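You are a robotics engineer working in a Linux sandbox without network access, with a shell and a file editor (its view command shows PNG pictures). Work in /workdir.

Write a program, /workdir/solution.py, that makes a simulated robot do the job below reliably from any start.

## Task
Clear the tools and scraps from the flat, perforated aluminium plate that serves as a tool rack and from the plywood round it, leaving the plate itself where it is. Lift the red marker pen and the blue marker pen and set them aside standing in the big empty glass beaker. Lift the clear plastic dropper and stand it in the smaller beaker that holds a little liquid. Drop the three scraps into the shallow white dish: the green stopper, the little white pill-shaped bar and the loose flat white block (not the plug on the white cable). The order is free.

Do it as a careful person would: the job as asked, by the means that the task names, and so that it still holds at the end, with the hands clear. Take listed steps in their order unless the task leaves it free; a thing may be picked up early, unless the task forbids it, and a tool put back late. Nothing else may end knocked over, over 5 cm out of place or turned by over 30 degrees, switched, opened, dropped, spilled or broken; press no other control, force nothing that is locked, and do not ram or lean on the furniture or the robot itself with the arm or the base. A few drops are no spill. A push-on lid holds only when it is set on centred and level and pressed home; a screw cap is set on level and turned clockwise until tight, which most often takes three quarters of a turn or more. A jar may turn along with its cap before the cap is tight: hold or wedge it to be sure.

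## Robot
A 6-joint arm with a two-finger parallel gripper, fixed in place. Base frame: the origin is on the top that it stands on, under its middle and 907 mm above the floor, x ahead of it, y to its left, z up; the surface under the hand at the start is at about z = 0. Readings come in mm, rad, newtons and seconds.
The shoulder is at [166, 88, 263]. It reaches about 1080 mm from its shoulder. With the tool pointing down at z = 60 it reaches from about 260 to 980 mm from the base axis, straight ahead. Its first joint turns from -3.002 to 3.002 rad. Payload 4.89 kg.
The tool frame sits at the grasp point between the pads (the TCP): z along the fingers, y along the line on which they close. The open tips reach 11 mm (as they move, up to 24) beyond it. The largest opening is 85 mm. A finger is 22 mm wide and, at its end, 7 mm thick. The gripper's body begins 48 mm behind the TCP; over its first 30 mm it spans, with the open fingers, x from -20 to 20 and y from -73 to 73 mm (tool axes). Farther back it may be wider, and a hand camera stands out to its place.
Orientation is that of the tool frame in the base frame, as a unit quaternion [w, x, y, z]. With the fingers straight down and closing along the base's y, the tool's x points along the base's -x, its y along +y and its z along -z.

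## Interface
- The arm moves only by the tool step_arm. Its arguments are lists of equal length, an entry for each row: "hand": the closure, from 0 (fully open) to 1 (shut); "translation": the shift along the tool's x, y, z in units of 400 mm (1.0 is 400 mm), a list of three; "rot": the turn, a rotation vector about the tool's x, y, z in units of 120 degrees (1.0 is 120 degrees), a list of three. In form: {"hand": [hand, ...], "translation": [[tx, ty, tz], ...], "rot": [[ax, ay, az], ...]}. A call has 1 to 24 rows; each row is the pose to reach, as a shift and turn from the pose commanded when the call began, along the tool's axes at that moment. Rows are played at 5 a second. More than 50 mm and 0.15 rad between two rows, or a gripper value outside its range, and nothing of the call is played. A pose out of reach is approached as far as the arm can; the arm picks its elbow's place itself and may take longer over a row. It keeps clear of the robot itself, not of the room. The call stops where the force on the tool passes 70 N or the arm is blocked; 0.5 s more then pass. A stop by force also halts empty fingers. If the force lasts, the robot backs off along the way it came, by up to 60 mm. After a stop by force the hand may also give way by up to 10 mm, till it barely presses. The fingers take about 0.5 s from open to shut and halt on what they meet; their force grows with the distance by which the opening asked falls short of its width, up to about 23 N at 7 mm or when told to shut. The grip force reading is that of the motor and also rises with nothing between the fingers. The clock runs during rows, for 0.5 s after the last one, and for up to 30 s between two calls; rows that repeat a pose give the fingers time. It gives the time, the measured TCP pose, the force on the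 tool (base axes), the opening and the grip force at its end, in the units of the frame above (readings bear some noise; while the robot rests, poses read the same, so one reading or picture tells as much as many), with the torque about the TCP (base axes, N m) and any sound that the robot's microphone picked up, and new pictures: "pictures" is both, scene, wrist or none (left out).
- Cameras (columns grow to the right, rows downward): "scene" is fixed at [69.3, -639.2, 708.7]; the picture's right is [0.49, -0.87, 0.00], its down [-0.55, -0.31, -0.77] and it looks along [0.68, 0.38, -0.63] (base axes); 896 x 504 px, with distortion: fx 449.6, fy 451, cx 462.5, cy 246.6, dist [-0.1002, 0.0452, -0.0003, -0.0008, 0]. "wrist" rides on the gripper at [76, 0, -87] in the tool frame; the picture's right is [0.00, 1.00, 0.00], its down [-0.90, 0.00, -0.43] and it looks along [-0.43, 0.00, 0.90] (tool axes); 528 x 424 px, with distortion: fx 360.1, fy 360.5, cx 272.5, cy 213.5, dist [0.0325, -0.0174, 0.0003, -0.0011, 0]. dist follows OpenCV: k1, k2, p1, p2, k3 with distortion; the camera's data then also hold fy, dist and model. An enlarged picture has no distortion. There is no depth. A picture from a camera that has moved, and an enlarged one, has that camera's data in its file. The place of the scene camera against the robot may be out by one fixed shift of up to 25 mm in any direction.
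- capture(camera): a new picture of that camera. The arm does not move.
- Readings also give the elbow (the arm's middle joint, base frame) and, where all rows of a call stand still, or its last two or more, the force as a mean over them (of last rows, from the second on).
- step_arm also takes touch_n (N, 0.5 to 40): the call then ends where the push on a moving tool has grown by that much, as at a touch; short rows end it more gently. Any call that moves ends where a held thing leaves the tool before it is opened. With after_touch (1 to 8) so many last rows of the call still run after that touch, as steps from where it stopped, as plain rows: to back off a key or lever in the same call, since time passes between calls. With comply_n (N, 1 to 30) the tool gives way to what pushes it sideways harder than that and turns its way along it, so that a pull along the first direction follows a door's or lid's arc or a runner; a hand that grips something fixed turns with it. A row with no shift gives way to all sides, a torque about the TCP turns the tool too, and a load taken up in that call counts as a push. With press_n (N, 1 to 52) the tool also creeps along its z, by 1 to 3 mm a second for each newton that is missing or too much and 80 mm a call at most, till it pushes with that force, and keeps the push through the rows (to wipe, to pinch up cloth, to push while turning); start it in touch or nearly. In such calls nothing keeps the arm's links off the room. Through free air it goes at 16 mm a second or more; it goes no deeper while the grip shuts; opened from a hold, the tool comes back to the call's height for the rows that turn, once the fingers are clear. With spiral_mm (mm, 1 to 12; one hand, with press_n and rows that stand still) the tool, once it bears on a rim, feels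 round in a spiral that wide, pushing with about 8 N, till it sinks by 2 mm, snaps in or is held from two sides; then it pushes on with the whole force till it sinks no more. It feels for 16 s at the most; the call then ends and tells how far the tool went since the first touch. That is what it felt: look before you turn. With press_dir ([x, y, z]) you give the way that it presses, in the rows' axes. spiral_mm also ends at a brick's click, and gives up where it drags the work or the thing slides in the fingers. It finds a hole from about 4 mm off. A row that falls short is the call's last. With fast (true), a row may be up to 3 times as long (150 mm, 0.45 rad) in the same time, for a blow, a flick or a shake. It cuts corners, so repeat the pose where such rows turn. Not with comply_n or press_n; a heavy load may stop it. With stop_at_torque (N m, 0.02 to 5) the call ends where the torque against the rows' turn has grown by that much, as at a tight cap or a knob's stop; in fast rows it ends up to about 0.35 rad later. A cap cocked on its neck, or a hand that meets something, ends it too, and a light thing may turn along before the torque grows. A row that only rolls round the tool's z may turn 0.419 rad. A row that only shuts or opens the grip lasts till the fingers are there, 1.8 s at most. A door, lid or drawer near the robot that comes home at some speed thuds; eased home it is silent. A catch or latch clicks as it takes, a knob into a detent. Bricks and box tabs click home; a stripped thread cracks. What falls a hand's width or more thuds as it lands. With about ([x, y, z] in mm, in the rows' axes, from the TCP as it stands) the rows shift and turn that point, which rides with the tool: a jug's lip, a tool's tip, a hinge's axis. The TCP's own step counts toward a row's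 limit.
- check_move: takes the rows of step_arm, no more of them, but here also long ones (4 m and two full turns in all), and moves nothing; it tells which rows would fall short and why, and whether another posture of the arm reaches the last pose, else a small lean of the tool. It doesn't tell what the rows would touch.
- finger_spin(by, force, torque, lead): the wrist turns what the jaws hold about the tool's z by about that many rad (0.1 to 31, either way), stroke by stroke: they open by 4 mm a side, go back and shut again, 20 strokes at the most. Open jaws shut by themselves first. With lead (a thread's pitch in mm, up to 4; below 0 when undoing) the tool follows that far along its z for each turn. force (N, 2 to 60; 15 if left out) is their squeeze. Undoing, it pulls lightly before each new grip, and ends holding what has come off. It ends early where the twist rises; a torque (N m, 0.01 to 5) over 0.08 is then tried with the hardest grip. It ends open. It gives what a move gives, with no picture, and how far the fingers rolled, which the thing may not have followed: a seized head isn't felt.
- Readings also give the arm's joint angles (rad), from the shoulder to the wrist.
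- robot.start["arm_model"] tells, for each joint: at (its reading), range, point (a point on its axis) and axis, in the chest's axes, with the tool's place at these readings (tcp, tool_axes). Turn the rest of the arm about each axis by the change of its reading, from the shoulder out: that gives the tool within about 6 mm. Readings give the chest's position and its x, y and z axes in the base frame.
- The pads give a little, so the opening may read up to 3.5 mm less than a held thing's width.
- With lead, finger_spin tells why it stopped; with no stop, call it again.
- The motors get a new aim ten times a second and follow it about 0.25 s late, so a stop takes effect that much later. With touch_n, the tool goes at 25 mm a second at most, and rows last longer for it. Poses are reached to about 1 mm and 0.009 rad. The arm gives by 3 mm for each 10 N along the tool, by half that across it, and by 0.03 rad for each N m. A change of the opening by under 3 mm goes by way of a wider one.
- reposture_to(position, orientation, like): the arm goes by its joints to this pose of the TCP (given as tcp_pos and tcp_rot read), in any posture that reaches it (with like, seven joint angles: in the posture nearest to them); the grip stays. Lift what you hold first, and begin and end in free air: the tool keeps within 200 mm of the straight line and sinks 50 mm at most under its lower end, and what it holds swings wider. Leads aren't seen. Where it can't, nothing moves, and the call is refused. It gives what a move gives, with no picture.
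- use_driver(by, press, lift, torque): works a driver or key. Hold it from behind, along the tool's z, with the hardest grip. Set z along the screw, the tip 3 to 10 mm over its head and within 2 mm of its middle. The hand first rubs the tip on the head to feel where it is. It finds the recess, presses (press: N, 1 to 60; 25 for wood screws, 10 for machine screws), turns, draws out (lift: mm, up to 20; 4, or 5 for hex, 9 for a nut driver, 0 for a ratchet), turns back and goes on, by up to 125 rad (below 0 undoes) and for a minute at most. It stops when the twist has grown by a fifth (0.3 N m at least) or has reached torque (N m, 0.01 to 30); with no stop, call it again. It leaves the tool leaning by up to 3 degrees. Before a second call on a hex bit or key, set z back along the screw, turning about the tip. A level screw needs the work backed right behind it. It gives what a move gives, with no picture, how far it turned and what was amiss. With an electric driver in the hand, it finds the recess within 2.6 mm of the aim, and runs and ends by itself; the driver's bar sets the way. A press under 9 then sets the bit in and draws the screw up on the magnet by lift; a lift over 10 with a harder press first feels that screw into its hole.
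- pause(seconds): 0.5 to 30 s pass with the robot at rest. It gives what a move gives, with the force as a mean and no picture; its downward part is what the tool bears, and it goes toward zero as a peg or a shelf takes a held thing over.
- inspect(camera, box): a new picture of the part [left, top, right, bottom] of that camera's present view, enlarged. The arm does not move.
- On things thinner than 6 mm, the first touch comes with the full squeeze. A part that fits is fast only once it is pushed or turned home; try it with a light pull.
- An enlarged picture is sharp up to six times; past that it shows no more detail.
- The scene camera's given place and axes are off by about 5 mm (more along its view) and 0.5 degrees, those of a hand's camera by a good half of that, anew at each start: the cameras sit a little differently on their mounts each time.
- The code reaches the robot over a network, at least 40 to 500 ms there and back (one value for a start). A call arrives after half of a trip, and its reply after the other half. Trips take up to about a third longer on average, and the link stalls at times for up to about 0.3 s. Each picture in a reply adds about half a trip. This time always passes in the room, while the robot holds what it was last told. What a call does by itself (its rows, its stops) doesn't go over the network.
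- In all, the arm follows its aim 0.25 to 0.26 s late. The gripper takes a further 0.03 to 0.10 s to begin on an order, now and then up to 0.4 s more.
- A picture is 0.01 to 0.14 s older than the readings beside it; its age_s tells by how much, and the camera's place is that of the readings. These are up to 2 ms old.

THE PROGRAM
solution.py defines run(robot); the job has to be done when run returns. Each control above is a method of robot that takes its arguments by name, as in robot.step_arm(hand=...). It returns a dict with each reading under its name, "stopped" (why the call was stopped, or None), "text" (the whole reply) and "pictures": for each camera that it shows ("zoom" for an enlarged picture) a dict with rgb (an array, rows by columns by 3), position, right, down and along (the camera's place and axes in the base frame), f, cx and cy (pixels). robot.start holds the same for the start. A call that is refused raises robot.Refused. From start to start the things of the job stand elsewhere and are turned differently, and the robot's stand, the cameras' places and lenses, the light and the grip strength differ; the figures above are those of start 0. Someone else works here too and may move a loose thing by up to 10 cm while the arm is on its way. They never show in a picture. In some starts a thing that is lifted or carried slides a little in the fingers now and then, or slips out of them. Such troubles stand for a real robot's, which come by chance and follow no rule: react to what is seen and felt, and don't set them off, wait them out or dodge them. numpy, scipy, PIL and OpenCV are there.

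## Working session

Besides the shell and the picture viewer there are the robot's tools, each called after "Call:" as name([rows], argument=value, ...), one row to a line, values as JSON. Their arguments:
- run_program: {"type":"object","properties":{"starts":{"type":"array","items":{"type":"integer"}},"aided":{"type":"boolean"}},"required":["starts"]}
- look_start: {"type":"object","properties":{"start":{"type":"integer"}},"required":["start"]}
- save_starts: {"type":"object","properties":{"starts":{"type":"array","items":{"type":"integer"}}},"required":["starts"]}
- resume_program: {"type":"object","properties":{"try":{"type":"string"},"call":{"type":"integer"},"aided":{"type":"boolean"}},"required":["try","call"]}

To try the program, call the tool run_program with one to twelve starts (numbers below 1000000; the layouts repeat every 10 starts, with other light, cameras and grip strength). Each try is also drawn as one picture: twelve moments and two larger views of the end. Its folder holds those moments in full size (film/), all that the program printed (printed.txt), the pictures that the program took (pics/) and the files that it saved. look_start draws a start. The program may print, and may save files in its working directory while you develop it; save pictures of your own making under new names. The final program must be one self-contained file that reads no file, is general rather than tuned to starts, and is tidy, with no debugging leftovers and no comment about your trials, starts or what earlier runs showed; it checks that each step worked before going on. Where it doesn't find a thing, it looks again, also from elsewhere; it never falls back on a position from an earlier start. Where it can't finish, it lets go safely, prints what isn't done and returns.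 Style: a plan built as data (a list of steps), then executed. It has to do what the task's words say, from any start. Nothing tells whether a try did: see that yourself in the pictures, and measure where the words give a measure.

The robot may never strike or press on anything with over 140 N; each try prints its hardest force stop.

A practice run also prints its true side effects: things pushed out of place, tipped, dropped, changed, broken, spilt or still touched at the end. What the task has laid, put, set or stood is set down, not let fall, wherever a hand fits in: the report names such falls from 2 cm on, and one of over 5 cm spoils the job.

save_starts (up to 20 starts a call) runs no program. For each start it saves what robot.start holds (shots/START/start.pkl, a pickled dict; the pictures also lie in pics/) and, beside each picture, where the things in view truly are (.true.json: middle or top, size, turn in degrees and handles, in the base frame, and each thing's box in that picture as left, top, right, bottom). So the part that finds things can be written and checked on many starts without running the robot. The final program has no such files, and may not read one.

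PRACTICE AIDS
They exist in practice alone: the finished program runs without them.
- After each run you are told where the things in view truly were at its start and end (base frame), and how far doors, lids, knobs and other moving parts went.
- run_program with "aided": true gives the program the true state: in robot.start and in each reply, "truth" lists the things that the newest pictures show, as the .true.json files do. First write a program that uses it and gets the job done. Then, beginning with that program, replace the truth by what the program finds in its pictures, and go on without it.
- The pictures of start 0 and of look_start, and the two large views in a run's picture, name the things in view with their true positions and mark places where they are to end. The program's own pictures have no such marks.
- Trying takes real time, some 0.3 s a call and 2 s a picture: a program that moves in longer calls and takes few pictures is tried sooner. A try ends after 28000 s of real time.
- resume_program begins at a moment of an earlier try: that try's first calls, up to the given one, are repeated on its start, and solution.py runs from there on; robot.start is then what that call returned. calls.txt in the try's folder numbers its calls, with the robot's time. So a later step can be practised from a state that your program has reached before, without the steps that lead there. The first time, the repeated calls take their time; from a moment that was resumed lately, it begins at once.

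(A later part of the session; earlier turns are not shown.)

```bash
cd /workdir/dev; sed -n 420,800p final.py
```

```text
        error = align_grain(shots, error, sigma)
    return error


# ---------------------------------------------------------------- shapes, and finding them

WALL, BOTTOM = 3.0, 5.0  # a beaker's glass
DISH_FLOOR = 4.0

Clue = namedtuple("Clue", "layer points normals weight drop")
# Where a thing may be gripped; for a rod also the end that it is to stand on, and how far the fingers slant toward that end.
Hold = namedtuple("Hold", "first last width crosswise foot cost rake", defaults=[0, 0.0, 0.0])


def patch(layer, along, across=(0,), z=0.0, weight=1.0):
    """Places where the layer has to be high."""
    return Clue(layer, lattice(along, across, [z]), None, weight, 0.0)


def edge(layer, points, normals, weight=1.0, drop=0.0):
    """Places on an outline, where the layer has to fall toward the outside; lower by drop on sides that face the camera."""
    points = np.array(points, float)
    return Clue(layer, points, np.broadcast_to(np.array(normals, float), points.shape), weight, drop)


def flanks(layer, along, radius, z=0.0, weight=1.0, drop=0.0):
    along, radius = np.broadcast_arrays(along, radius)
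    return [edge(layer, [(u, side * r, z) for u, r in zip(along, radius)], (0, side, 0), weight, drop) for side in (1, -1)]


def butt(layer, at, across, z=0.0, weight=1.0, drop=0.0):
    return edge(layer, [(at, v, z) for v in across], (np.sign(at), 0, 0), weight, drop)


@dataclass
class Shape:
    """A thing in its own frame: x along it, z up or, if it is round, toward the camera."""
    size: tuple
    clues: list
    least: float            # the score from which it counts as seen
    levels: tuple           # the heights at which its middle is sought
    headings: tuple = (0,)  # the turns at which it is sought, in degrees
    key: tuple = None       # its most telling layer, with the place along it and the radius of a spot of that
    profile: tuple = None   # if it is round: places along it, and its radius there
    holds: tuple = ()
    held: list = None       # a rod's clues when it is in the hand
    standing: list = None   # and when it stands in a beaker
    least_placed: float = 0.47  # the score from which it counts as seen in its vessel
    hollow: float = 0.0         # the radius of a vessel's floor, where the fingers fit in

    @property
    def lies(self):
        return len(self.levels) > 1

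    @property
    def long(self):
        return self.lies and self.size[0] > 100


def pen_shape(colour):
    """The cap lies toward -x."""
    paint = [patch(colour, (-60, -50, -40, -28), (-4, 4), 7.5), patch(colour, (63,), (-4, 0, 4), 7),
             *flanks(colour, (-60, -50, -40, -30, -24), 8.7, weight=0.5), *flanks(colour, (62, 65), 8.0, weight=0.5),
             butt(colour, -67.5, (-3, 0, 3), 7, 0.5, 14), butt(colour, 67.5, (-3, 0, 3), 7.3, 0.5, 14.6),
             edge(colour, [(-20.8, v, 8.2) for v in (-3, 0, 3)], (1, 0, 0), 0.5),
             edge(colour, [(59.2, v, 7.8) for v in (-3, 0, 3)], (-1, 0, 0), 0.5)]
    barrel = [patch("white", (-12, 0, 8, 36, 44, 54), (-3, 3), 7), *flanks("bright", (-12, 0, 12, 24, 36, 48), 7.8, weight=0.25)]
    return Shape((135, 17.5, 17.5), paint + barrel, 0.55, (9, 21), range(0, 360, 5), (colour, -44, 4),
                 ((-67.5, -21, -20, 67.5), (9, 9, 8.3, 8.3)),
                 (Hold(-54, -30, 18.5, False, 1, 0.5, 0.28), Hold(30, 54, 16.6, False, -1, 0.0, 0.28)),
                 [clue._replace(layer="faint " + colour) for clue in paint if clue.normals is not None], paint, 0.12)


def dropper_shape():
    """The bulb lies toward -x."""
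    profile = (-77.5, -70, -38, -28, 35, 77.5), (3, 6.4, 6.4, 3.6, 3.6, 1.8)

    def sides(*along):
        return flanks("grey", along, np.interp(along, *profile), weight=0.6)
    bulb = [*sides(-68, -60, -52, -44, -39), butt("grey", -76, (-1, 1), weight=0.6)]
    stem = sides(-26, -18, -8, 4, 16, 28, 42, 56, 68)
    veils = [patch("veil", (-68, -60, -52, -44), (-3.5, 3.5)), patch("veil", (-25, -12, 0, 12, 25, 40, 55))]
    return Shape((155, 12.7, 12.7), bulb + stem + veils, 0.58, (7, 17), np.arange(0, 360, 2.5), ("veil", -55, 2.5), profile,
                 (Hold(-63, -45, 12.7, False, 1, 0.0, 0.38),),
                 [*sides(0, 12, 24, 36), *sides(48, 58, 67, 75), butt("grey", 77.5, (-0.5, 0.5), 1.5),
                  butt("grey", -73, (-1, 1), 5.5, 0.4, 11)], bulb + sides(-26, -18, -8, 4), 0.4)


def bar_shape():
    clues = [patch("white", (-8, -4, 4, 8), (-1.5, 1.5)), *flanks("bright", (-7, -3.5, 0, 3.5, 7), 4.0),
             butt("bright", -12.2, (-1.2, 0, 1.2)), butt("bright", 12.2, (-1.2, 0, 1.2))]
    return Shape((25, 8.5, 8.5), clues, 0.76, (4.3, 16.3), range(0, 180, 15), ("white", 0, 1.5),
                 ((-12.5, 12.5), (4.3, 4.3)), (Hold(-10, 10, 8.5, False), Hold(-7, 7, 25, True, cost=5.0)))


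def box_shape(inside, outline, length, width, height, drop, least):
    """The outline shows a little under the top, as the edges are rounded."""
    along, across, top = np.linspace(-0.36, 0.36, 5) * length, np.linspace(-0.28, 0.28, 3) * width, height / 2 - 1.8
    clues = [patch(inside, along, across, top), *flanks(outline, along, width / 2, top, drop=drop),
             butt(outline, -length / 2, across, top, drop=drop), butt(outline, length / 2, across, top, drop=drop)]
    holds = Hold(-0.4 * length, 0.4 * length, width, False), Hold(-0.3 * width, 0.3 * width, length, True, cost=1.0)
    return Shape((length, width, height), clues, least, (height / 2, height / 2 + 12), range(0, 180, 12),
                 (inside, 0, width / 2 - 3.5), None, holds)


def dish_shape():
    arcs = [circle(66.5, 9.5, a, a + np.pi / 2, 8) for a in np.arange(4) * np.pi / 2]
    clues = [Clue("white", np.vstack([circle(30), circle(52)]), None, 2, 0.0)]
    clues += [edge("bright", arc, unit(arc * [1, 1, 0])) for arc in arcs]
    return Shape((135, 135, 19), clues, 0.5, (9.5,), key=("white", 0, 45), hollow=52.0)


def beaker_shape(radius, height):
    top = height / 2
    arcs = [circle(radius - 1, top - 1, a, a + np.pi / 2, 9) for a in np.arange(4) * np.pi / 2]
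    clues = [Clue("near line", arc, None, 0.5, 0.0) for arc in arcs] + [Clue("line", np.vstack(arcs), None, 1, 0.0)]
    clues += [Clue("wood", circle(radius + 12, -top, count=16), None, 1, 0.0),
              Clue("wood", circle(radius + 7, top, count=16), None, 0.5, 0.0)]
    return Shape((2 * radius, 2 * radius, height), clues, 0.5, (top,))


SHAPES = {
    "dish": dish_shape(),
    "big beaker": beaker_shape(35.3, 95),
    "small beaker": beaker_shape(28, 73),
    "red pen": pen_shape("red"),
    "blue pen": pen_shape("blue"),
    "dropper": dropper_shape(),
    "stopper": box_shape("green", "green", 23, 13, 19, 11, 0.3),
    "block": box_shape("white", "bright", 40, 20, 8, 0, 0.65),
    "bar": bar_shape(),
}


@dataclass
class Thing:
    name: str
    centre: np.ndarray
    axis: np.ndarray
    score: float = 0.0
    sharp: float = 1.0

    @property
    def shape(self):
        return SHAPES[self.name]

    @property
    def pose(self):
        return np.append(self.centre, self.axis)

    @property
    def merit(self):
        return self.score * np.sqrt(self.sharp)

    @property
    def seen(self):
        return self.merit >= self.shape.least

    def moved(self, p, R):
        return replace(self, centre=p + R @ self.centre, axis=R @ self.axis)


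def laid_out(shape, clue, poses, shot):
    """The clue's points and outward normals in the room, for each pose (middle and long axis), as a shot sees them."""
    centre, axis = poses[:, :3], unit(poses[:, 3:6])
    across = unit(np.cross(shot.eye - centre if shape.profile else UP, axis))
    axes = np.stack([axis, across, np.cross(axis, across)], 1)
    points = centre[:, None] + clue.points @ axes
    if clue.normals is None:
        return points, None
    normals, ray = clue.normals @ axes, unit(shot.eye - centre)[:, None]
    if clue.drop:
        points -= clue.drop * axes[:, 2:] * (dot(shot.eye - points, normals) > 0)[..., None]
    return points, unit(normals - ray * dot(normals, ray)[..., None]) if shape.long else normals


def agreement(shape, poses, shots, spans=(1.2, 3.0), unseen=0.35):
    """How well the shots bear out each pose of a shape, from 0 to 1. What is out of view scores as unseen."""
    parts = []
    for clue in shape.clues:
        total, count = 0.2 * unseen, 0.2
        for shot in shots:
            points, normals = laid_out(shape, clue, poses, shot)
            if normals is None:
                value, seen = np.moveaxis(shot.sample(clue.layer, points), -1, 0)
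            else:
                value, seen = 0, 1
                for span in spans:
                    inner, outer = (shot.sample(clue.layer, points + normals * s) for s in (-span, span))
                    value = value + np.tanh(1.5 * (inner[..., 0] - outer[..., 0])) / len(spans)
                    seen = np.minimum(seen, np.minimum(inner[..., 1], outer[..., 1]))
            total, count = total + value * (seen > 0.99), count + (seen > 0.99)
        parts.append((total / count).mean(1).clip(0.04, None))
    return np.exp(np.average(np.log(parts), 0, [clue.weight for clue in shape.clues]))


def trace_edges(shape, pose, shots, slack):
    """Fits the outline to the sharpest edges near it. Returns the pose and the share of the outline that lies on edges."""
    start, slack = np.append(pose, 0.0), np.append(np.maximum(slack, 1e-4), 0.25)
    state, steps = start, np.arange(-3, 3.1, 0.25)
    outline = [(shot, clue) for clue in shape.clues if clue.normals is not None for shot in shots]
    for window in (2.5, 1.5, 1.0):
        marks, weights, shares = [], [], []
        for shot, clue in outline:
            points, normals = (part[0] for part in laid_out(shape, clue, state[None], shot))
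            profile = shot.sample(clue.layer, points[:, None] + normals[:, None] * steps[:, None])
            fall = (profile[:, :-4, 0] - profile[:, 4:, 0]).clip(0)
            peak = steps[2:-2][(fall * np.exp(-0.5 * (steps[2:-2] / window) ** 2)).argmax(1)]
            near = fall ** 3 * (abs(steps[2:-2] - peak[:, None]) < 1.1) + 1e-9
            way = shot.project(points + normals) - shot.project(points)
            marks.append((shot.project(points + normals * (near @ steps[2:-2] / near.sum(1))[:, None]),
                          way / (dot(way, way)[:, None] + 1e-6)))
            seen = profile[..., 1].min(1) > 0.99
            weights.append(ramp(np.cbrt(near.max(1)), 0.08, 0.25) * seen)
            shares.append(seen / len(seen))
        weights, shares = np.concatenate(weights), np.concatenate(shares)
        for _ in range(4):
            states = state + np.vstack([np.zeros(7), np.diag(slack * 0.01)])
            misfits = states[:, 6:] + np.hstack([dot(shot.project(laid_out(shape, clue, states, shot)[0]) - pixel, way)
                                                 for (shot, clue), (pixel, way) in zip(outline, marks)])
            slopes = (misfits[1:] - misfits[0]) / 0.01
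            weighted = slopes * weights / (0.4 ** 2 + misfits[0] ** 2) / 3
            state = state - slack * np.linalg.solve(weighted @ slopes.T + np.eye(7), weighted @ misfits[0] + (state - start) / slack)
    on_edge = weights * np.exp(-0.5 * ((misfits[0] - state[6]) / 0.6) ** 2)
    return state[:6], on_edge @ shares / (shares.sum() + 1e-9)


def refine(thing, shots, reach=3.0, rise=True):
    """The thing's best fit near its present pose; without rise it keeps its height."""
    shape = thing.shape
    swing = 1.75 * reach / shape.size[0] * shape.lies
    spread = np.array([reach, reach, 3.0 * rise * shape.lies, swing, swing, 0.06 * rise * shape.long])
    (pose, score), sharp = climb(lambda poses: agreement(shape, poses, shots), thing.pose, spread), 1.0
    if shape.lies and score > 0.3:
        pose, sharp = trace_edges(shape, pose, shots, 2 * spread)
        pose[2] += min(short(pose[2], shape.size[2] / 2), 1.5) * (not shape.long)
    return Thing(thing.name, pose[:3], unit(pose[3:]), score, sharp)


def likely_places(shape, shots, grid):
    """The places of a grid at which the shape's key spot, or a beaker's rim, shows best."""
    def share(layer, ring):
        found = sum(np.cumprod(shot.sample(layer, grid[:, None] + ring)[..., ::-1], -1) for shot in shots).sum(1)
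        return found[:, 1] / (found[:, 0] + 0.4 * len(ring))
    if shape.key is None:
        rim = circle(shape.size[0] / 2 - 1, shape.size[2] / 2 - 1, count=10)
        return grid[np.argsort(-share("near line", rim) * share("wood", rim * [1.4, 1.4, -1]))[:3000]]
    layer, _, radius = shape.key
    top = 0 if shape.profile else shape.size[2] / 2
    grid = grid[share(layer, circle(0, top, count=1)) > 0.15]
    if not len(grid):
        return grid
    around = max(1.2 * shape.size[1], 12) if shape.lies else 0.6 * shape.size[1]
    merit = share(layer, circle(radius, top, count=8)) - 0.7 * share(layer, circle(around, top))
    return grid[np.argsort(-merit)[:30000 // len(shape.headings)]]


def search(name, shots, area, allowed):
    """The best fits of the named thing within an area (x0, y0, x1, y1), best first."""
    shape = SHAPES[name]
    pitch = 2.5 if shape.size[1] < 100 else 5.0
    grid = lattice(np.arange(area[0], area[2], pitch), np.arange(area[1], area[3], pitch), shape.levels)
    places = likely_places(shape, shots, grid[allowed(grid)])
    if not len(places):
        return []
    axes = np.tile(heading(np.radians(shape.headings)), (len(places), 1))
    poses = np.hstack([np.repeat(places, len(shape.headings), 0) - (shape.key[1] if shape.key else 0) * axes, axes])
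    scores = np.concatenate([agreement(shape, part, shots, (3.5,)) for part in np.array_split(poses, len(poses) // 3000 + 1)])
    fits = []
    while len(fits) < 4 and scores.max() > 0.15:
        best = poses[scores.argmax()]
        fits.append(refine(Thing(name, best[:3], best[3:]), shots))
        scores[norm(poses[:, :2] - best[:2]) < 15] = 0
    return sorted(fits, key=lambda thing: -thing.merit)


# ---------------------------------------------------------------- the height map

MAP_CORNER, MAP_CELL, MAP_CELLS = np.array([50.0, -850.0]), 1.5, 760
VOID = -20.0


def smooth_costs(cost, small=0.35, large=2.5):
    """Semi-global matching: sums the costs along rows and columns, with penalties for steps in height."""
    total = np.zeros_like(cost)
    for volume, out in ((cost, total), (cost.transpose(1, 0, 2), total.transpose(1, 0, 2))):
        for order in (range(len(volume)), reversed(range(len(volume)))):
            run = np.zeros_like(volume[0])
            for i in order:
                best = np.minimum(run, large)
                best[:, 1:] = np.minimum(best[:, 1:], run[:, :-1] + small)
                best[:, :-1] = np.minimum(best[:, :-1], run[:, 1:] + small)
                run = volume[i] + best
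                run -= run.min(1, keepdims=True)
                out[i] += run
    return total


def heights_seen(shot, others, levels, usable):
    """The height of what each usable pixel shows; NaN where no level fits, as beyond the bench's edge."""
    rows, cols = shot.open.shape
    corners = np.float32([[0, 0], [cols, 0], [cols, rows / 2], [0, rows / 2]])

    def local(image):
        return cv2.blur(image, (5, 5))
    mean = local(shot.light)
    spread = local(shot.light ** 2) - mean ** 2
    noise = 4 * np.percentile(spread[shot.open > 0], 15) + 1e-5
    sources = [np.dstack([other.light, other.yellow, usable[other]]) for other in others]
    cost = np.full((rows, cols, len(levels) + 1), 0.47, np.float32)
    for k, z in enumerate(levels):
        parts = []
        for other, source in zip(others, sources):
            mapping = cv2.getPerspectiveTransform(corners, np.float32(other.project(shot.on_level(corners, z))))
            warped = cv2.warpPerspective(source, mapping, (cols, rows), flags=cv2.INTER_LINEAR | cv2.WARP_INVERSE_MAP)
            light, yellow, seen = cv2.split(warped)
            middle = local(light)
            both = spread + local(light ** 2) - middle ** 2
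            misfit = (both - 2 * (local(light * shot.light) - middle * mean)) / (both + noise)
            misfit = np.minimum(misfit, 1) + np.minimum(3 * abs(yellow - shot.yellow), 0.5)
            parts.append(np.where(seen > 0.99, misfit, 0.5))
        cost[..., k] = 0.35 * np.mean(parts, 0) + 0.65 * np.min(parts, 0) + 0.001 * max(z, 0)
    cost[usable[shot] == 0] = 0
    heights = np.append(levels, np.nan).astype(np.float32)[smooth_costs(cost).argmin(2)]
    smooth = blur(shot.light, 1.5)
    dull = (cv2.morphologyEx(smooth, cv2.MORPH_GRADIENT, disc(4)) < 0.12) & (smooth < -0.3) & (blur(shot.yellow, 1.5) < -0.17)
    dull = cv2.dilate(cv2.morphologyEx(np.uint8(dull), cv2.MORPH_OPEN, disc(5)), disc(5)) > 0
    heights[(usable[shot] == 0) | dull | ((spread < 4 * noise) & (heights > 35))] = np.nan
    return heights


def cells_of(points):
    cells = ((points[..., :2] - MAP_CORNER) / MAP_CELL).round().astype(int).clip(0, MAP_CELLS - 1)
    return cells[..., 0], cells[..., 1]


def past_things(shot, things):
    """The mask of what a shot shows beside the fingers and these things."""
    mask = shot.open.copy()
    for thing in things:
        points = outline(thing)
        sides = np.vstack([points - UP * drop for drop in np.arange(0, 1 if thing.shape.profile else thing.shape.size[2], 2)])
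        u, v = shot.project(sides).round().astype(int).clip(0, np.array(mask.shape[::-1]) - 1).T
        mask[v, u] = 0
    return cv2.erode(mask, disc(4))


def height_map(shots, levels, things):
    """The top of the surfaces on which at least two shots agree, cell by cell, leaving out the things; VOID elsewhere."""
    usable = {shot: past_things(shot, things) for shot in shots}
    views = [heights_seen(shot, sorted(shots, key=lambda other: norm(other.eye - shot.eye))[1:4], levels, usable) for shot in shots]
    top = np.full((MAP_CELLS, MAP_CELLS), VOID, np.float32)
    for shot, heights in zip(shots, views):
        v, u = np.nonzero(np.isfinite(heights))
        points = shot.on_level(np.column_stack([u, v]), heights[v, u])
        agreed = np.zeros(len(points), bool)
        for other, theirs in zip(shots, views):
            if other is not shot:
                z, inside = lookup(np.dstack([theirs, other.open]), other.project(points)).T
                agreed |= (inside > 0.99) & (abs(z - points[:, 2]) < 1.4 * (levels[1] - levels[0]))
        np.maximum.at(top, cells_of(points[agreed]), points[agreed, 2])
    return top


def widened(top, by):
    """The height map with all that stands on it wider by so many mm, or narrower."""
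    return (cv2.dilate if by > 0 else cv2.erode)(top, disc(abs(by) / MAP_CELL)) if by else top


def squared_off(top):
    """The height map without the slopes that stereo adds to the feet of upright walls."""
    top = np.maximum(top, 0)
    low, high = widened(top, -6), widened(top, 6)
    return np.where(top < low + 0.75 * (high - low), low, top)


def headroom(top, points):
    """How far each set of points can sink before one of them meets the map."""
    return (points[..., 2] - top[cells_of(points)]).min(-1)
```

```bash
cd /workdir/dev; sed -n 800,1100p final.py
```

```text
def outline(thing):
    """Points on the thing's upper side."""
    (length, width, height), profile = thing.shape.size, thing.shape.profile
    u, v = lattice(np.arange(-length / 2, length / 2 + 0.1), np.linspace(-1, 1, int(width) + 2)).T
    radius = np.interp(u, *profile) if profile else width / 2
    z = radius * np.sqrt(1 - v * v) if profile else np.full(len(u), height / 2)
    if not thing.shape.lies:
        z[np.hypot(u, v * radius) < thing.shape.hollow] = DISH_FLOOR - height / 2
        u, v, z = (part[np.hypot(u, v * radius) <= radius] for part in (u, v, z))
    across = unit(np.cross(UP, thing.axis))
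    return thing.centre + u[:, None] * thing.axis + (v * radius)[:, None] * across + z[:, None] * UP


def drawn(things):
    """A height map of these things alone."""
    top = np.full((MAP_CELLS, MAP_CELLS), VOID, np.float32)
    for points in map(outline, things):
        np.maximum.at(top, cells_of(points), points[:, 2])
    return top


def tall_parts(top):
    """What a coarse map shows to stand high, with the gaps in it closed."""
    high = cv2.medianBlur(cv2.morphologyEx(np.where(top > 32, top, VOID), cv2.MORPH_CLOSE, disc(2)), 5)
    return cv2.morphologyEx(high, cv2.MORPH_CLOSE, disc(9))


def filled_in(top, things):
    """A fine map with its blind spots filled from round them; those that no thing accounts for may be shiny bolts."""
    known, covered = top > VOID, widened(drawn(things), 7) > VOID
    nearest = ndimage.distance_transform_edt(~known, return_distances=False, return_indices=True)
    enclosed = cv2.morphologyEx(np.uint8(known | covered), cv2.MORPH_CLOSE, disc(7)) > 0
    blind = cv2.morphologyEx(np.uint8(enclosed & ~known & ~covered), cv2.MORPH_OPEN, disc(2)) > 0
    filled = np.where(enclosed, (top * (abs(top) > 2))[tuple(nearest)], VOID)
    return cv2.medianBlur(np.float32(np.where(blind, np.maximum(filled, 7), filled)), 5)


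# ---------------------------------------------------------------- planning

HOVER = 40.0         # the height over a grasp at which the hand takes its last look
OVERSHOOT = 7.0      # how far past the expected touch a thing is lowered
RETREAT = 35.0       # how far the fingers draw back from a thing that they have stood up
SAFE_RADIUS = 900.0  # farther out, the room above the bench has not been seen

Grasp = namedtuple("Grasp", "p R gap sink enough hold cost")
Placing = namedtuple("Placing", "way R cost")


def plan_grasp(thing, ground, others, snags, kinematics):
    """The best way to take the thing from straight above, away from places where the fingers have snagged.

    From p the fingertips go down by sink, or until they touch; from the depth enough on they hold.
    """
    shape, top = thing.shape, np.maximum(squared_off(ground), others)
    maps = [(widened(top, by), weight) for by, weight in ((-3, 2.0), (-1.5, 0.8), (0, 0.4), (1.5, 0.15), (3, 0.1), (7, 0.08))]
    maps += [(ground, 0.2), (widened(others, 1.5), 1.5)]
    far, bite = widened(top, 12), min(0.4 * shape.size[2], 4.5)
    middle = thing.centre + UP * (0 if shape.profile else shape.size[2] / 2 - bite)

    def poses(values, hold, way):
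        place, skew, tilt, lean, left, right = values.T
        along = unit(np.cross(UP, thing.axis)) if hold.crosswise else thing.axis
        R = frame(way * heading(bearing(along) + skew), -UP) @ turn(tilt[:, None] * [0, 1, 0]) @ turn(lean[:, None] * [1, 0, 0])
        gap = hold.width / np.cos(skew) + 22 * abs(np.tan(skew)) + shape.size[2] / 2 * abs(np.tan(lean)) + left + right
        tips = middle + place[:, None] * along + R[..., 1] * ((left - right) / 2)[:, None]
        rake, half = R[..., 2] @ along, shape.size[hold.crosswise] / 2 - 4
        deepest = (place - 8 * np.sign(rake)).clip(-half, half) - place
        return tips - R[..., 2] * tip_depth(gap)[:, None], R, gap, rake, bite + deepest * rake

    def score(values, hold, way):
        place, skew, tilt, lean, left, right = values.T
        p, R, gap, rake, sink = poses(values, hold, way)
        shut = on_fingers(FINGER_POINTS[:45], np.full(len(gap), hold.width + 2.0))
        fingers, body = carried(np.concatenate([on_fingers(FINGER_POINTS, gap), shut], 1), p, R), carried(BODY_POINTS, p, R)
        cost = hold.cost + sum(weight * short(headroom(level, fingers), sink) for level, weight in maps)
        cost += 0.1 * short(headroom(far, body), 25) + short(headroom(top, body), 12)
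        cost += 0.01 * short(SAFE_RADIUS, norm(body[..., :2]).max(1))
        cost += 200 * short(np.minimum(kinematics.slack(p, R), kinematics.slack(p + HOVER * UP, R)), 0.01)
        cost += 0.06 * ((6.5 - left) ** 2 + (6.5 - right) ** 2) + (lean / 0.15) ** 2
        cost += sum(4 * np.exp(-(norm((p - snag)[:, :2]) / 8) ** 2) for snag in snags)
        if not hold.foot:
            return -(cost + (place / hold.last) ** 2 + (skew / 0.25) ** 2 + (tilt / (0.12 if shape.profile else 0.25)) ** 2)
        cost += ((hold.foot * rake - hold.rake) / 0.12) ** 2 + (skew / 0.06) ** 2 + 5 * (hold.foot * way > 0)
        return -(cost + ((shape.size[0] / 2 + hold.foot * place - 18) / 9) ** 2)

    grasps, most_skew = [], 0.12 if shape.long else 0.45
    for hold, way in product(shape.holds, (1, -1)):
        values, value = best_within(lambda values: score(values, hold, way), (hold.first, -most_skew, -0.48, -0.2, 2, 2),
                                    (hold.last, most_skew, 0.48, 0.2, 7, 7))
        p, R, gap, _, sink = (part[0] for part in poses(values[None], hold, way))
        free = headroom(widened(others, 1.5), carried(on_fingers(FINGER_POINTS, gap), p, R))
        grasps.append(Grasp(p, R, gap, min(sink + 2.5, max(free - 1, sink)), sink - bite + 1, hold, -value))
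    return min(grasps, key=lambda grasp: grasp.cost)


def spine(thing, count=12):
    """Points along the thing's middle line, and its radius there."""
    along = np.linspace(-0.5, 0.5, count) * thing.shape.size[0]
    radius = np.interp(along, *thing.shape.profile) if thing.shape.profile else np.full(count, thing.shape.size[1] / 2)
    return thing.centre + along[:, None] * thing.axis, radius


def distance_to(rod, points):
    """How far the points are from the rod's surface."""
    half = rod.shape.size[0] / 2
    along = ((points - rod.centre) @ rod.axis).clip(-half, half)
    return norm(points - rod.centre - along[..., None] * rod.axis) - np.interp(along, *rod.shape.profile)


def leaning(beaker, values):
    """The foot and the downward direction of rods in a beaker, from where they stand, how high, and where they pass its mouth."""
    base = beaker.centre * [1, 1, 0]
    foot = base + values[:, :3] + BOTTOM * UP
    mouth = base + np.column_stack([values[:, 3:5], np.full(len(values), beaker.shape.size[2])])
    return foot, unit(foot - mouth), mouth


def plan_standing(load, foot_end, beaker, inside, top, arm):
    """Ways to stand the rod in the hand in the beaker, best first: each is one turn of the tool, and its way down."""
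    radius, height, base = beaker.shape.size[0] / 2, beaker.shape.size[2], beaker.centre * [1, 1, 0]
    down, (points, girth) = load.axis * foot_end, spine(load, 18)
    end, end_girth = load.centre + down * load.shape.size[0] / 2, girth[-(foot_end > 0)]
    rim_girth = np.interp(foot_end * (load.shape.size[0] / 2 - height), *load.shape.profile)
    fingers, far = on_fingers(FINGER_POINTS, arm.gap + 12), widened(np.maximum(top, 0), 15)
    start = max([height] + [spine(rod)[0][:, 2].max() + 8 for rod in inside]) + 22

    def poses(values):
        foot, way, mouth = leaning(beaker, values)
        R = frame(unit(np.cross(way, heading(values[:, 5]))), way) @ frame(unit(np.cross(down, UP)), down).T
        entry = base + 0.4 * (mouth - base) * [1, 1, 0]
        feet = np.stack([entry + start * UP, entry + (height - 6) * UP, mouth + 26 * way, foot], 1)
        return feet - (R @ end)[:, None], R, way

    def past_glass(points):
        return np.maximum(norm((points - base)[..., :2]) - radius, points[..., 2] - height).min(-1)

    def score(values):
        places, R, way = poses(values)
        p = places[:, -1]
        tips, body = carried(fingers, p, R), carried(BODY_POINTS, p, R)
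        cost = 0.25 * values[:, 2] + 2 * np.arccos(-R[:, 2, 2].clip(-1, 1)) ** 2
        cost += short(radius - WALL - norm(values[:, :2]) - end_girth, 4)
        cost += short(radius - WALL - norm(values[:, 3:5]) + rim_girth / way[:, 2], 4)
        cost += short(past_glass(tips), 5) + 0.5 * short(past_glass(body), 14)
        cost += 0.3 * short(np.minimum(headroom(far, tips), headroom(far, body)), 20)
        for rod in inside:
            passing = [places[:, 1], (places[:, 2] + p) / 2, p]
            cost += 0.7 * short(np.min([(distance_to(rod, carried(points, at, R)) - girth).min(1) for at in passing], 0), 2)
            cost += 0.7 * short(distance_to(rod, tips).min(1), 10) + 0.5 * short(distance_to(rod, body).min(1), 16)
        joints, slack = arm.kinematics.inverse(np.stack([places[:, 0], p, p - RETREAT * R[..., 2]]), R)
        cost += 0.1 * short(headroom(far, under_wrist(arm.kinematics.forward(joints[1])[2])), 70)
        return -(cost + 100 * short(slack.min(0), 0.06) + 0.15 * abs(joints[0] - arm.joints).sum(1))

    free, placings = radius - WALL, []
    for azimuth in np.radians(np.arange(0, 360, 45)):
        values, value = best_within(score, (-free, -free, 0, -free, -free, azimuth - 0.4), (free, free, 12, free, free, azimuth + 0.4), 900, 1)
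        places, R, _ = poses(values[None])
        places[0, -1, 2] -= values[2]
        placings.append(Placing(places[0], R[0], -value))
    return sorted(placings, key=lambda placing: placing.cost)


def find_in_dish(thing, dish, shot):
    """The best fit of a scrap that lies in the dish, where it was laid or elsewhere, if there is any."""
    def inside(points):
        return norm((points - dish.centre)[..., :2]) < 57
    fits = search(thing.name, [shot], np.tile(dish.centre[:2], 2) + [-60, -60, 60, 60], inside)
    fits.append(refine(replace(thing, axis=heading(bearing(thing.axis))), [shot]))
    return max((fit for fit in fits if inside(fit.centre) and fit.centre[2] < 30), key=lambda fit: fit.merit, default=None)


def find_standing(name, beaker, shots):
    """The best fit of a rod that stands in the beaker."""
    shape, free, fits = replace(SHAPES[name], clues=SHAPES[name].standing), beaker.shape.size[0] / 2 - WALL, []

    def poses(values, foot_end):
        foot, way, _ = leaning(beaker, values)
        return np.hstack([foot - way * shape.size[0] / 2, way * foot_end])
    for hold in shape.holds:
        values, score = best_within(lambda values: agreement(shape, poses(values, hold.foot), shots),
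                                    (-free, -free, 0, -free, -free), (free, free, 10, free, free), 6000, 4)
        fits.append(Thing(name, *np.split(poses(values[None], hold.foot)[0], 2), score))
    return max(fits, key=lambda rod: rod.score)


def find_in_hand(load, foot_end, shots):
    """How a rod that points away from the camera sits in the fingers, if the shots show that it has slid or turned there."""
    shape, pivot = replace(load.shape, clues=load.shape.held), np.array([0, 0, tip_depth(shots[0].gap) - 4])
    rake = np.arcsin(foot_end * load.axis[2])

    def poses(values):
        slide, depth, side, pitch, skew = values.T
        turns = turn(np.column_stack([np.zeros_like(pitch), pitch, skew]))
        centre = pivot + turns @ (load.centre - pivot) + np.column_stack([slide, side, depth])
        return np.stack([centre, turns @ load.axis], 1)

    def score(values):
        local, doubt = poses(values), ((values / [25, 8, 4, 1.2, 0.15]) ** 2).sum(1)
        found = [agreement(shape, (local @ R.T + [p, 0 * p]).reshape(-1, 6), [shot], unseen=0.15) for shot in shots for p, R in [shot.hand]]
        return np.mean(found, 0) * np.exp(-0.5 * doubt)
    values, value = best_within(score, (-15, -4, -1.5, -rake, -0.04), (15, 4, 1.5, 0.78 - rake, 0.04), 4000, 4)
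    return Thing(load.name, *poses(values[None])[0], value) if value > 0.42 else load


# ---------------------------------------------------------------- the job

class Job:
    """What is known of the bench, and the actions that the plan is made of."""

    def __init__(self, robot):
        self.robot, self.arm = robot, Arm(robot)
        self.error, self.timber, self.first_shots, self.references = np.zeros(6), None, [], []
        self.things, self.placed, self.troubles, self.snags = {}, {}, {}, []
        self.tall = np.full((MAP_CELLS, MAP_CELLS), VOID, np.float32)
        self.load = self.grasp = None

    # ------------------------------------------------------------ moving

    def obstacles(self, *but):
        """A height map of all that stands on the bench."""
        return np.maximum(self.tall, drawn(thing for name, thing in self.things.items() if name not in but))

    def skyline(self):
        return widened(np.maximum(self.obstacles(), 15), 15)

    def hand_points(self):
        points = [on_fingers(FINGER_POINTS, self.arm.gap), BODY_POINTS]
        if self.load:
            line, girth = spine(self.load)
            points += [line + girth[:, None] * way for way in np.vstack([np.eye(3), -np.eye(3)])]
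        return np.vstack(points)

    def clear_of_all(self, p, R):
        """The place p, raised as far as the hand and its load need to be clear."""
        return p + UP * short(headroom(self.skyline(), carried(self.hand_points(), p, R)), 15)

    def detour(self, start, goal):
        """The change of the joints, halfway through a swing, that keeps a load away from the bench's edges."""
        (first, middle, last), turns, _ = self.arm.kinematics.forward(np.array([start, (start + goal) / 2, goal]))
        inward = (BENCH_MIDDLE - middle) * [1, 1, 0]
        joints, slack = self.arm.kinematics.inverse(middle + unit(inward) * min(norm(inward) / 2, norm(last - first) / 4), turns[1])
        return joints - (start + goal) / 2 if self.load and slack > 0 else np.zeros(6)

    def route(self, p, R):
        """A swing of the arm to a pose, with the shoulder raised on the way by as much as clears the bench."""
        kinematics, start = self.arm.kinematics, self.arm.joints
        goal, skyline, points = kinematics.inverse(p, R)[0], self.skyline(), self.hand_points()
        phase, detour, routes = np.linspace(0, np.pi, 91)[:, None], self.detour(start, goal), []
        for lift in np.arange(0, 0.7, 0.03):
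            joints = start + (goal - start) * (1 - np.cos(phase)) / 2 + np.sin(phase) * (detour - [0, lift, 0, lift, 0, 0])
            *route, wrist = kinematics.forward(joints)
            swept = np.concatenate([carried(points, *route), under_wrist(wrist)], 1)
            room = headroom(skyline, swept)
            wanted = np.min([room[end] - 3 + 2 * norm((swept - swept[end])[..., :2]).mean(1) for end in (0, -1)], 0)
            miss = short(room, np.minimum(wanted, 25)).max()
            routes.append((miss + 15 * lift, route))
            if miss == 0:
                break
        places, turns = min(routes, key=lambda entry: entry[0])[1]
        places[-1], turns[-1] = p, R
        return places, turns

    def travel_if_possible(self, way, R):
        """Goes to the first place of a way, if the robot can get there and on through the other places."""
        places, turns = self.route(way[0], R)
        if not self.arm.reaches(np.vstack([places[5::5], way]), np.vstack([turns[5::5], [R] * len(way)])):
            return False
        self.expect(self.arm.follow(places, turns, 25.0 if self.load else 42.0))
        return norm(self.arm.pose[0] - way[0]) < 8

    def travel(self, p, R):
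        if not self.travel_if_possible([p], R):
            raise Setback("the arm can't get there")

    def shift(self, by, stride=25.0):
        p, R = self.arm.pose
        self.expect(self.arm.line(p + by, R, stride))

    def expect(self, stopped):
        """After a move in free air: nothing may have stopped it, and the load has to be there still."""
        self.check_load()
        if stopped:
            raise Setback(f"a move stopped: {stopped}")

    def check_load(self):
        if self.load and self.arm.gap < 2.5:
            fallen, self.load = self.load.moved(*self.arm.pose), None
            self.things[fallen.name] = Thing(fallen.name, fallen.centre * [1, 1, 0] + UP * fallen.shape.levels[0], heading(bearing(fallen.axis)))
            raise Setback("it slipped out of the fingers")

    def lower(self, way, R, slow, touch):
        """Feels its way down, the last stretch slowly. Returns how far above the way's end it touched, or None."""
        before, end = np.vstack([self.arm.pose[0], way])[-2:]
        creep = end + unit(before - end) * min(slow, norm(before - end))
        for places, stride in (([*way[:-1], creep], 5.0), (end, 1.2)):
            stopped = self.arm.line(places, R, stride, touch_n=touch)
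            self.check_load()
            if stopped:
                early = (self.arm.pose[0] - end)[2]
                self.shift(1.2 * UP)
```

```bash
cd /workdir/dev; sed -n 1100,1430p final.py
```

```text
                self.shift(1.2 * UP)
                return early
        return None

    # ------------------------------------------------------------ looking

    def snap(self):
        """A shot with the hand camera, with the fingers and the load masked out."""
        shot = Shot({**self.arm.reply, "pictures": self.robot.capture(camera="wrist")["pictures"]}, self.error, self.timber)
        if self.load:
            shot.open = past_things(shot, [self.load.moved(*shot.hand)])
        return shot

    def look(self, eye, target, azimuth=None, lead=8.0):
        """A shot of the target from eye, or from as near to that as the arm gets."""
        eye, target = np.array(eye, float), np.array(target, float)
        azimuths = bearing(eye) + np.radians(np.arange(0, 360, 15))
        for _ in range(40):
            p, R = camera_pose(eye, target, azimuths, np.radians(lead))
            joints, slack = self.arm.kinematics.inverse(p, R)
            fits = (slack > 0.03) & (norm(carried(BODY_POINTS, p, R)[..., :2]).max(1) < SAFE_RADIUS + 60)
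            effort = abs(joints - self.arm.joints).sum(1) if azimuth is None else -np.cos(azimuths - bearing(eye) - np.radians(azimuth))
            if self.load:
                effort += norm((p + R @ self.load.centre - BENCH_MIDDLE)[:, :2]) / 50
            for i in [i for i in np.argsort(effort) if fits[i]][::3]:
                if self.travel_if_possible([self.clear_of_all(p[i], R[i])], R[i]):
                    return self.snap()
            eye = eye + 10 * unit((BENCH_MIDDLE - eye) * [1, 1, 0])
        raise Setback("the camera can't be brought there")

    def look_round(self, centre, height, spread, offset=0):
        """Three shots of a place, from the corners of a triangle over it."""
        out = bearing(centre)
        middle = centre * [1, 1, 0] + offset + height * UP
        middle -= heading(out) * max(norm(middle[:2]) + spread / 2 - SAFE_RADIUS - 10, spread / 3)
        return [self.look(eye, centre) for eye in middle + circle(spread, 0, out + np.pi / 3, out + 7 * np.pi / 3, 3)]

    def recalibrate(self, shots):
        """Measures the camera's mounting anew, with these shots added to the earlier ones."""
        if len(self.references) < 20:
            self.references += shots
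            self.error = calibrate(self.references)
            for shot in self.references:
                shot.mount(self.error)

    def survey(self, turned=0):
        return [self.look(eye, (*target, 0), azimuth + turned) for eye, target, azimuth in SURVEY]

    def find(self, name, shots, area=BENCH):
        """The named thing in these shots, outside the vessels, though a rod may lie on the dish; None if they do not show it."""
        vessels = [thing for other, thing in self.things.items()
                   if other != name and not thing.shape.lies and not (thing.shape.hollow and SHAPES[name].long)]

        def allowed(grid):
            return np.all([np.isfinite(grid[:, 0])] + [norm((grid - thing.centre)[:, :2]) > thing.shape.size[0] / 2 for thing in vessels], 0)
        fits = search(name, shots, area, allowed)
        return next((fit for fit in fits if self.credible(fit, shots)), None)

    def credible(self, fit, shots):
        """A faint fit counts in the first shots as the best there is; later, only where they showed nothing like it."""
        if shots is self.first_shots:
            return fit.merit > 0.85 * fit.shape.least
        return fit.seen or fit.merit - 0.5 * refine(fit, self.first_shots).merit > 0.62 * fit.shape.least

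    def begin(self):
        """Looks the bench over, measures the camera, and finds all things."""
        shots = self.survey()
        self.recalibrate(shots)
        self.timber = np.median([shot.timber for shot in shots], 0)
        self.first_shots = shots = [Shot(shot.reply, self.error, self.timber) for shot in shots]
        self.references = list(shots)
        self.tall = tall_parts(height_map(shots, np.arange(-3, 115, 3.0), []))
        for name in SHAPES:
            thing = self.find(name, shots)
            if thing:
                self.things[name] = thing

    def seek(self, name):
        """Finds a thing that is not where it was: first round that place, then all over the bench, twice."""
        last = self.things.get(name)
        thing = last and self.find(name, self.look_round(last.centre, 400, 70), np.tile(last.centre[:2], 2) + [-170, -170, 170, 170])
        for turned in RANDOM.uniform(-90, 90, 2):
            thing = thing or self.find(name, self.survey(turned))
        if not thing:
            raise Setback(f"the {name} was not found")
        self.update(thing)
        return thing

    def contents(self, vessel):
        return [name for name, step in self.placed.items() if step.place == vessel]

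    def update(self, thing):
        """Notes where a thing is; what has been put in it goes along."""
        moved = thing.centre - self.things.get(thing.name, thing).centre
        for name in self.contents(thing.name):
            self.things[name] = replace(self.things[name], centre=self.things[name].centre + moved)
        self.things[thing.name] = thing

    def examine(self, name):
        """Looks closely at a lying thing. Returns it with the height map of the ground round it."""
        thing = self.things.get(name) or self.seek(name)
        for last_try in (False, True):
            shots = self.look_round(thing.centre, 240, 50)
            self.recalibrate(shots)
            enough = thing.shape.least * (0.75 if thing.score else 1.0)
            thing = refine(thing, shots)
            if thing.merit > enough:
                break
            if last_try:
                raise Setback("it does not show clearly")
            thing = self.seek(name)
        self.update(thing)
        loose = [other for other in self.things.values() if other.shape.lies and other.name not in self.placed]
        for other in loose:
            if other is not thing and norm(other.centre - thing.centre) < 150:
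                again = refine(other, shots, 2.0)
                self.things[other.name] = again if again.seen else other
        loose = [self.things[other.name] for other in loose if agreement(other.shape, other.pose[None], shots)[0] > 0.3]
        return thing, np.maximum(self.tall, filled_in(height_map(shots, np.arange(-3, 36, 1.5), loose), loose))

    def sight(self, name):
        """Looks at a vessel from above to be sure of its place. Returns it with the shot."""
        vessel = self.things.get(name) or self.seek(name)
        for last_try in (False, True):
            rim = vessel.centre + UP * vessel.shape.size[2] / 2
            shot = self.look(rim + 215 * UP - 30 * heading(bearing(rim)), rim, lead=13.0)
            again = refine(vessel, [shot])
            if again.seen:
                self.update(again)
                return again, shot
            if not last_try:
                vessel = self.seek(name)
        raise Setback(f"the {name} does not show clearly")

    def load_has_shifted(self, p, R):
        """Looks at the rod in the hand against three backgrounds. Tells whether its foot is not where it was thought to be."""
        before, foot = self.load, self.grasp.hold.foot
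        if foot * before.axis[0] > 0:
            return False
        shots = [Shot(self.snap().reply, self.error, self.timber, masked=False) for side in (45, -45, 0)
                 if self.travel_if_possible([self.clear_of_all(p + side * R[:, 1], R)], R)]
        self.load = find_in_hand(before, foot, shots) if shots else before
        return norm((R @ (spine(self.load)[0] - spine(before)[0])[-(foot > 0)])[:2]) > 5

    def confirm(self, place):
        """Looks into a vessel, and notes which of the things that should be in it are."""
        steps = [step for step in PLAN if step.place == place and (step.thing in self.placed or self.unsure(step))]
        vessel, shot = self.sight(place)
        if place == "dish":
            found = [find_in_dish(self.things[step.thing], vessel, shot) for step in steps]
        else:
            outward = unit(vessel.centre * [1, 1, 0] - BENCH_MIDDLE)
            shots = self.look_round(vessel.centre + 40 * UP, 320, 70, 130 * outward)
            found = [find_standing(step.thing, vessel, shots) for step in steps]
        for step, thing in zip(steps, found):
            if thing and thing.merit > thing.shape.least_placed:
                self.things[step.thing], self.placed[step.thing] = thing, step
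            else:
                self.placed.pop(step.thing, None)
                self.things[step.thing].score = 0.0
                self.troubles[step.thing] = f"it does not show in the {place}"

    def unsure(self, step):
        """Whether the thing was let go or lost near its vessel, and has not been seen since."""
        thing, vessel = self.things.get(step.thing), self.things.get(step.place)
        return thing and vessel and not thing.score and norm((thing.centre - vessel.centre)[:2]) < 150

    # ------------------------------------------------------------ handling

    def aim(self, thing, grasp):
        """From over the grasp, makes sure that the thing is still there. Returns the grasp's place, corrected sideways."""
        shot = self.snap()
        again = refine(thing, [shot], 1.5, rise=False)
        along = (grasp.p + grasp.R[:, 2] * tip_depth(grasp.gap) - thing.centre) @ thing.axis
        drift = again.centre - thing.centre + along * (again.axis * np.sign(again.axis @ thing.axis) - thing.axis)
        score = agreement(thing.shape, again.pose[None], [shot], unseen=thing.score)[0]
        if score < 0.55 * thing.score or norm(drift) > 5:
            raise Setback("it is no longer where it was")
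        return grasp.p + 0.7 * (drift @ grasp.R[:, 1]) * grasp.R[:, 1]

    def straddle(self, p, grasp, leeway):
        """Lowers the fingers on both sides of the thing; where they snag, it tries a little to either side."""
        for nudge in (0, 3.5, -3.5):
            at = p + nudge * heading(bearing(grasp.R[:, 0]))
            self.shift((at - self.arm.pose[0]) * [1, 1, 0])
            early = self.lower([at - grasp.sink * UP], grasp.R, grasp.sink + 6, 3.0)
            if early is None or grasp.sink - early > grasp.enough - leeway:
                return
            self.shift(8 * UP, 4.0)
        self.snags.append(p)
        raise Setback("the fingers met something on the way down")

    def take(self, name, limit):
        """Lifts the named thing, if there is a grasp that costs no more than limit."""
        self.arm.grip(WIDEST)
        thing, ground = self.examine(name)
        grasp = plan_grasp(thing, ground, self.obstacles(name), self.snags, self.arm.kinematics)
        if grasp.cost > limit:
            raise Setback("there is too little room for the fingers")
        self.arm.grip(grasp.gap)
        self.travel(grasp.p + HOVER * UP, grasp.R)
        self.straddle(self.aim(thing, grasp), grasp, 0.1 * limit)
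        self.arm.grip(*np.arange(grasp.gap - 4, grasp.hold.width - 5, -4), 0.0)
        if not any(-5 < self.arm.gap - size < 4 for size in (grasp.hold.width, *thing.shape.size[1:])):
            self.arm.grip(grasp.gap)
            raise Setback("the fingers did not close on it")
        p, R = self.arm.pose
        held = thing.moved(-R.T @ p, R.T)
        if not grasp.hold.crosswise:
            held = replace(held, axis=unit(held.axis * [1, 0, 1]))
        self.load, self.grasp = replace(held, centre=held.centre * [1, 0, 1]), grasp._replace(p=p, R=R)
        del self.things[name]
        self.shift(12 * UP, 4.0)
        self.shift((70 if thing.shape.long else 28) * UP, 12.0)

    def let_go(self, back):
        """Opens the fingers a little and draws them away."""
        thing, self.load = self.load.moved(*self.arm.pose), None
        self.things[thing.name] = replace(thing, score=0.0)
        self.arm.grip(self.arm.gap + 6, self.arm.gap + (12 if thing.shape.long else 6))
        self.shift(back, 6.0)

    def lay(self, step):
        """Lays the scrap in the hand on the floor of the dish."""
        for attempt in range(3):
            dish = self.things[step.place] if attempt == 0 else self.sight(step.place)[0]
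            out = bearing(dish.centre)
            R = turn(UP * (out + np.pi - bearing(self.grasp.R[:, 0]))) @ self.grasp.R
            p = dish.centre * [1, 1, 0] + turn(UP * out) @ [*step.spot, DISH_FLOOR + self.load.shape.size[2] / 2] - R @ self.load.centre
            self.travel(p + HOVER * UP, R)
            again = refine(dish, [self.snap()], 2.0)
            if again.score > 0.42 and norm(again.centre - dish.centre) < 6:
                early = self.lower([p - OVERSHOOT * UP], R, 12, 2.0)
                if early is None or early < OVERSHOOT + 18:
                    self.let_go(HOVER * UP)
                    return
                self.shift(HOVER * UP)
        raise Setback("the way into the dish was not clear")

    def approach(self, step, beaker):
        """Brings the rod's foot over the beaker's mouth, and returns the way on from there."""
        inside = [self.things[name] for name in self.contents(step.place)]
        top = self.obstacles(step.place, *self.contents(step.place))
        for placing in plan_standing(self.load, self.grasp.hold.foot, beaker, inside, top, self.arm):
            if placing.cost < 40 and self.travel_if_possible([*placing.way, placing.way[-1] - RETREAT * placing.R[:, 2]], placing.R):
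                return placing
        raise Setback("there is no way to stand it in the beaker")

    def stand(self, step):
        """Stands the rod in the hand in the beaker; it lets go only once it feels the bottom."""
        for _ in range(2):
            beaker = self.sight(step.place)[0]
            placing = self.approach(step, beaker)
            for _ in range(3):
                if not self.load_has_shifted(placing.way[0], placing.R):
                    break
                placing = self.approach(step, beaker)
            way = [*placing.way[:-1], placing.way[-1] - OVERSHOOT * UP]
            early = self.lower(way, placing.R, 18, 2.0)
            if early is not None and early < OVERSHOOT + 18:
                self.let_go(-RETREAT * placing.R[:, 2])
                self.shift(50 * UP)
                return
            above = [p for p in way[:0:-1] if p[2] > self.arm.pose[0][2] + 2]
            self.expect(self.arm.line([*above, way[0]], placing.R, 6.0))
        raise Setback("it did not come to rest on the beaker's bottom")

    def put_back(self):
        """Lays the load down where it was taken from; failing that, where the hand is."""
        p, R = self.grasp.p, self.grasp.R
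        if not self.travel_if_possible([p + 2 * HOVER * UP], R):
            p, R = self.arm.pose
            p = p - UP * carried(self.hand_points(), p, R)[:, 2].min()
        self.lower([p - 2 * UP], R, 12, 2.0)
        self.let_go(HOVER * UP)

    def make_safe(self):
        """After a setback: lifts the hand clear, and leaves nothing in it."""
        for _ in range(3):
            try:
                self.shift(UP * (10 + short(carried(self.hand_points(), *self.arm.pose)[:, 2].min(), 60)), 8.0)
                if self.load:
                    self.put_back()
                return
            except Setback as setback:
                print(f"While recovering: {setback}")

    def carry_out(self, step, limit):
        """One attempt at a step, ending with a look at whether it worked."""
        try:
            if not self.first_shots:
                self.begin()
            if step.place not in self.things:
                self.seek(step.place)
            if self.unsure(step):
                self.confirm(step.place)
            if step.thing not in self.placed:
                self.take(step.thing, limit)
                getattr(self, step.action)(step)
                self.arm.grip(WIDEST)
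                self.confirm(step.place)
        except Setback as setback:
            self.troubles[step.thing] = setback
            self.make_safe()

    def audit(self):
        """A last look into each vessel."""
        for place in dict.fromkeys(step.place for step in PLAN):
            try:
                self.confirm(place)
            except Setback as setback:
                print(f"The {place} could not be checked again: {setback}.")
                self.make_safe()

    @property
    def open_steps(self):
        return [step for step in PLAN if step.thing not in self.placed]


def run(robot):
    job = Job(robot)
    for limit in ROUNDS:
        for step in job.open_steps:
            job.carry_out(step, limit)
        if not job.open_steps:
            job.audit()
        if not job.open_steps:
            print("All things are in their places.")
            return
    for step in job.open_steps:
        print(f"Not done: the {step.thing} is not in the {step.place} ({job.troubles.get(step.thing, 'it was not seen there')}).")
```

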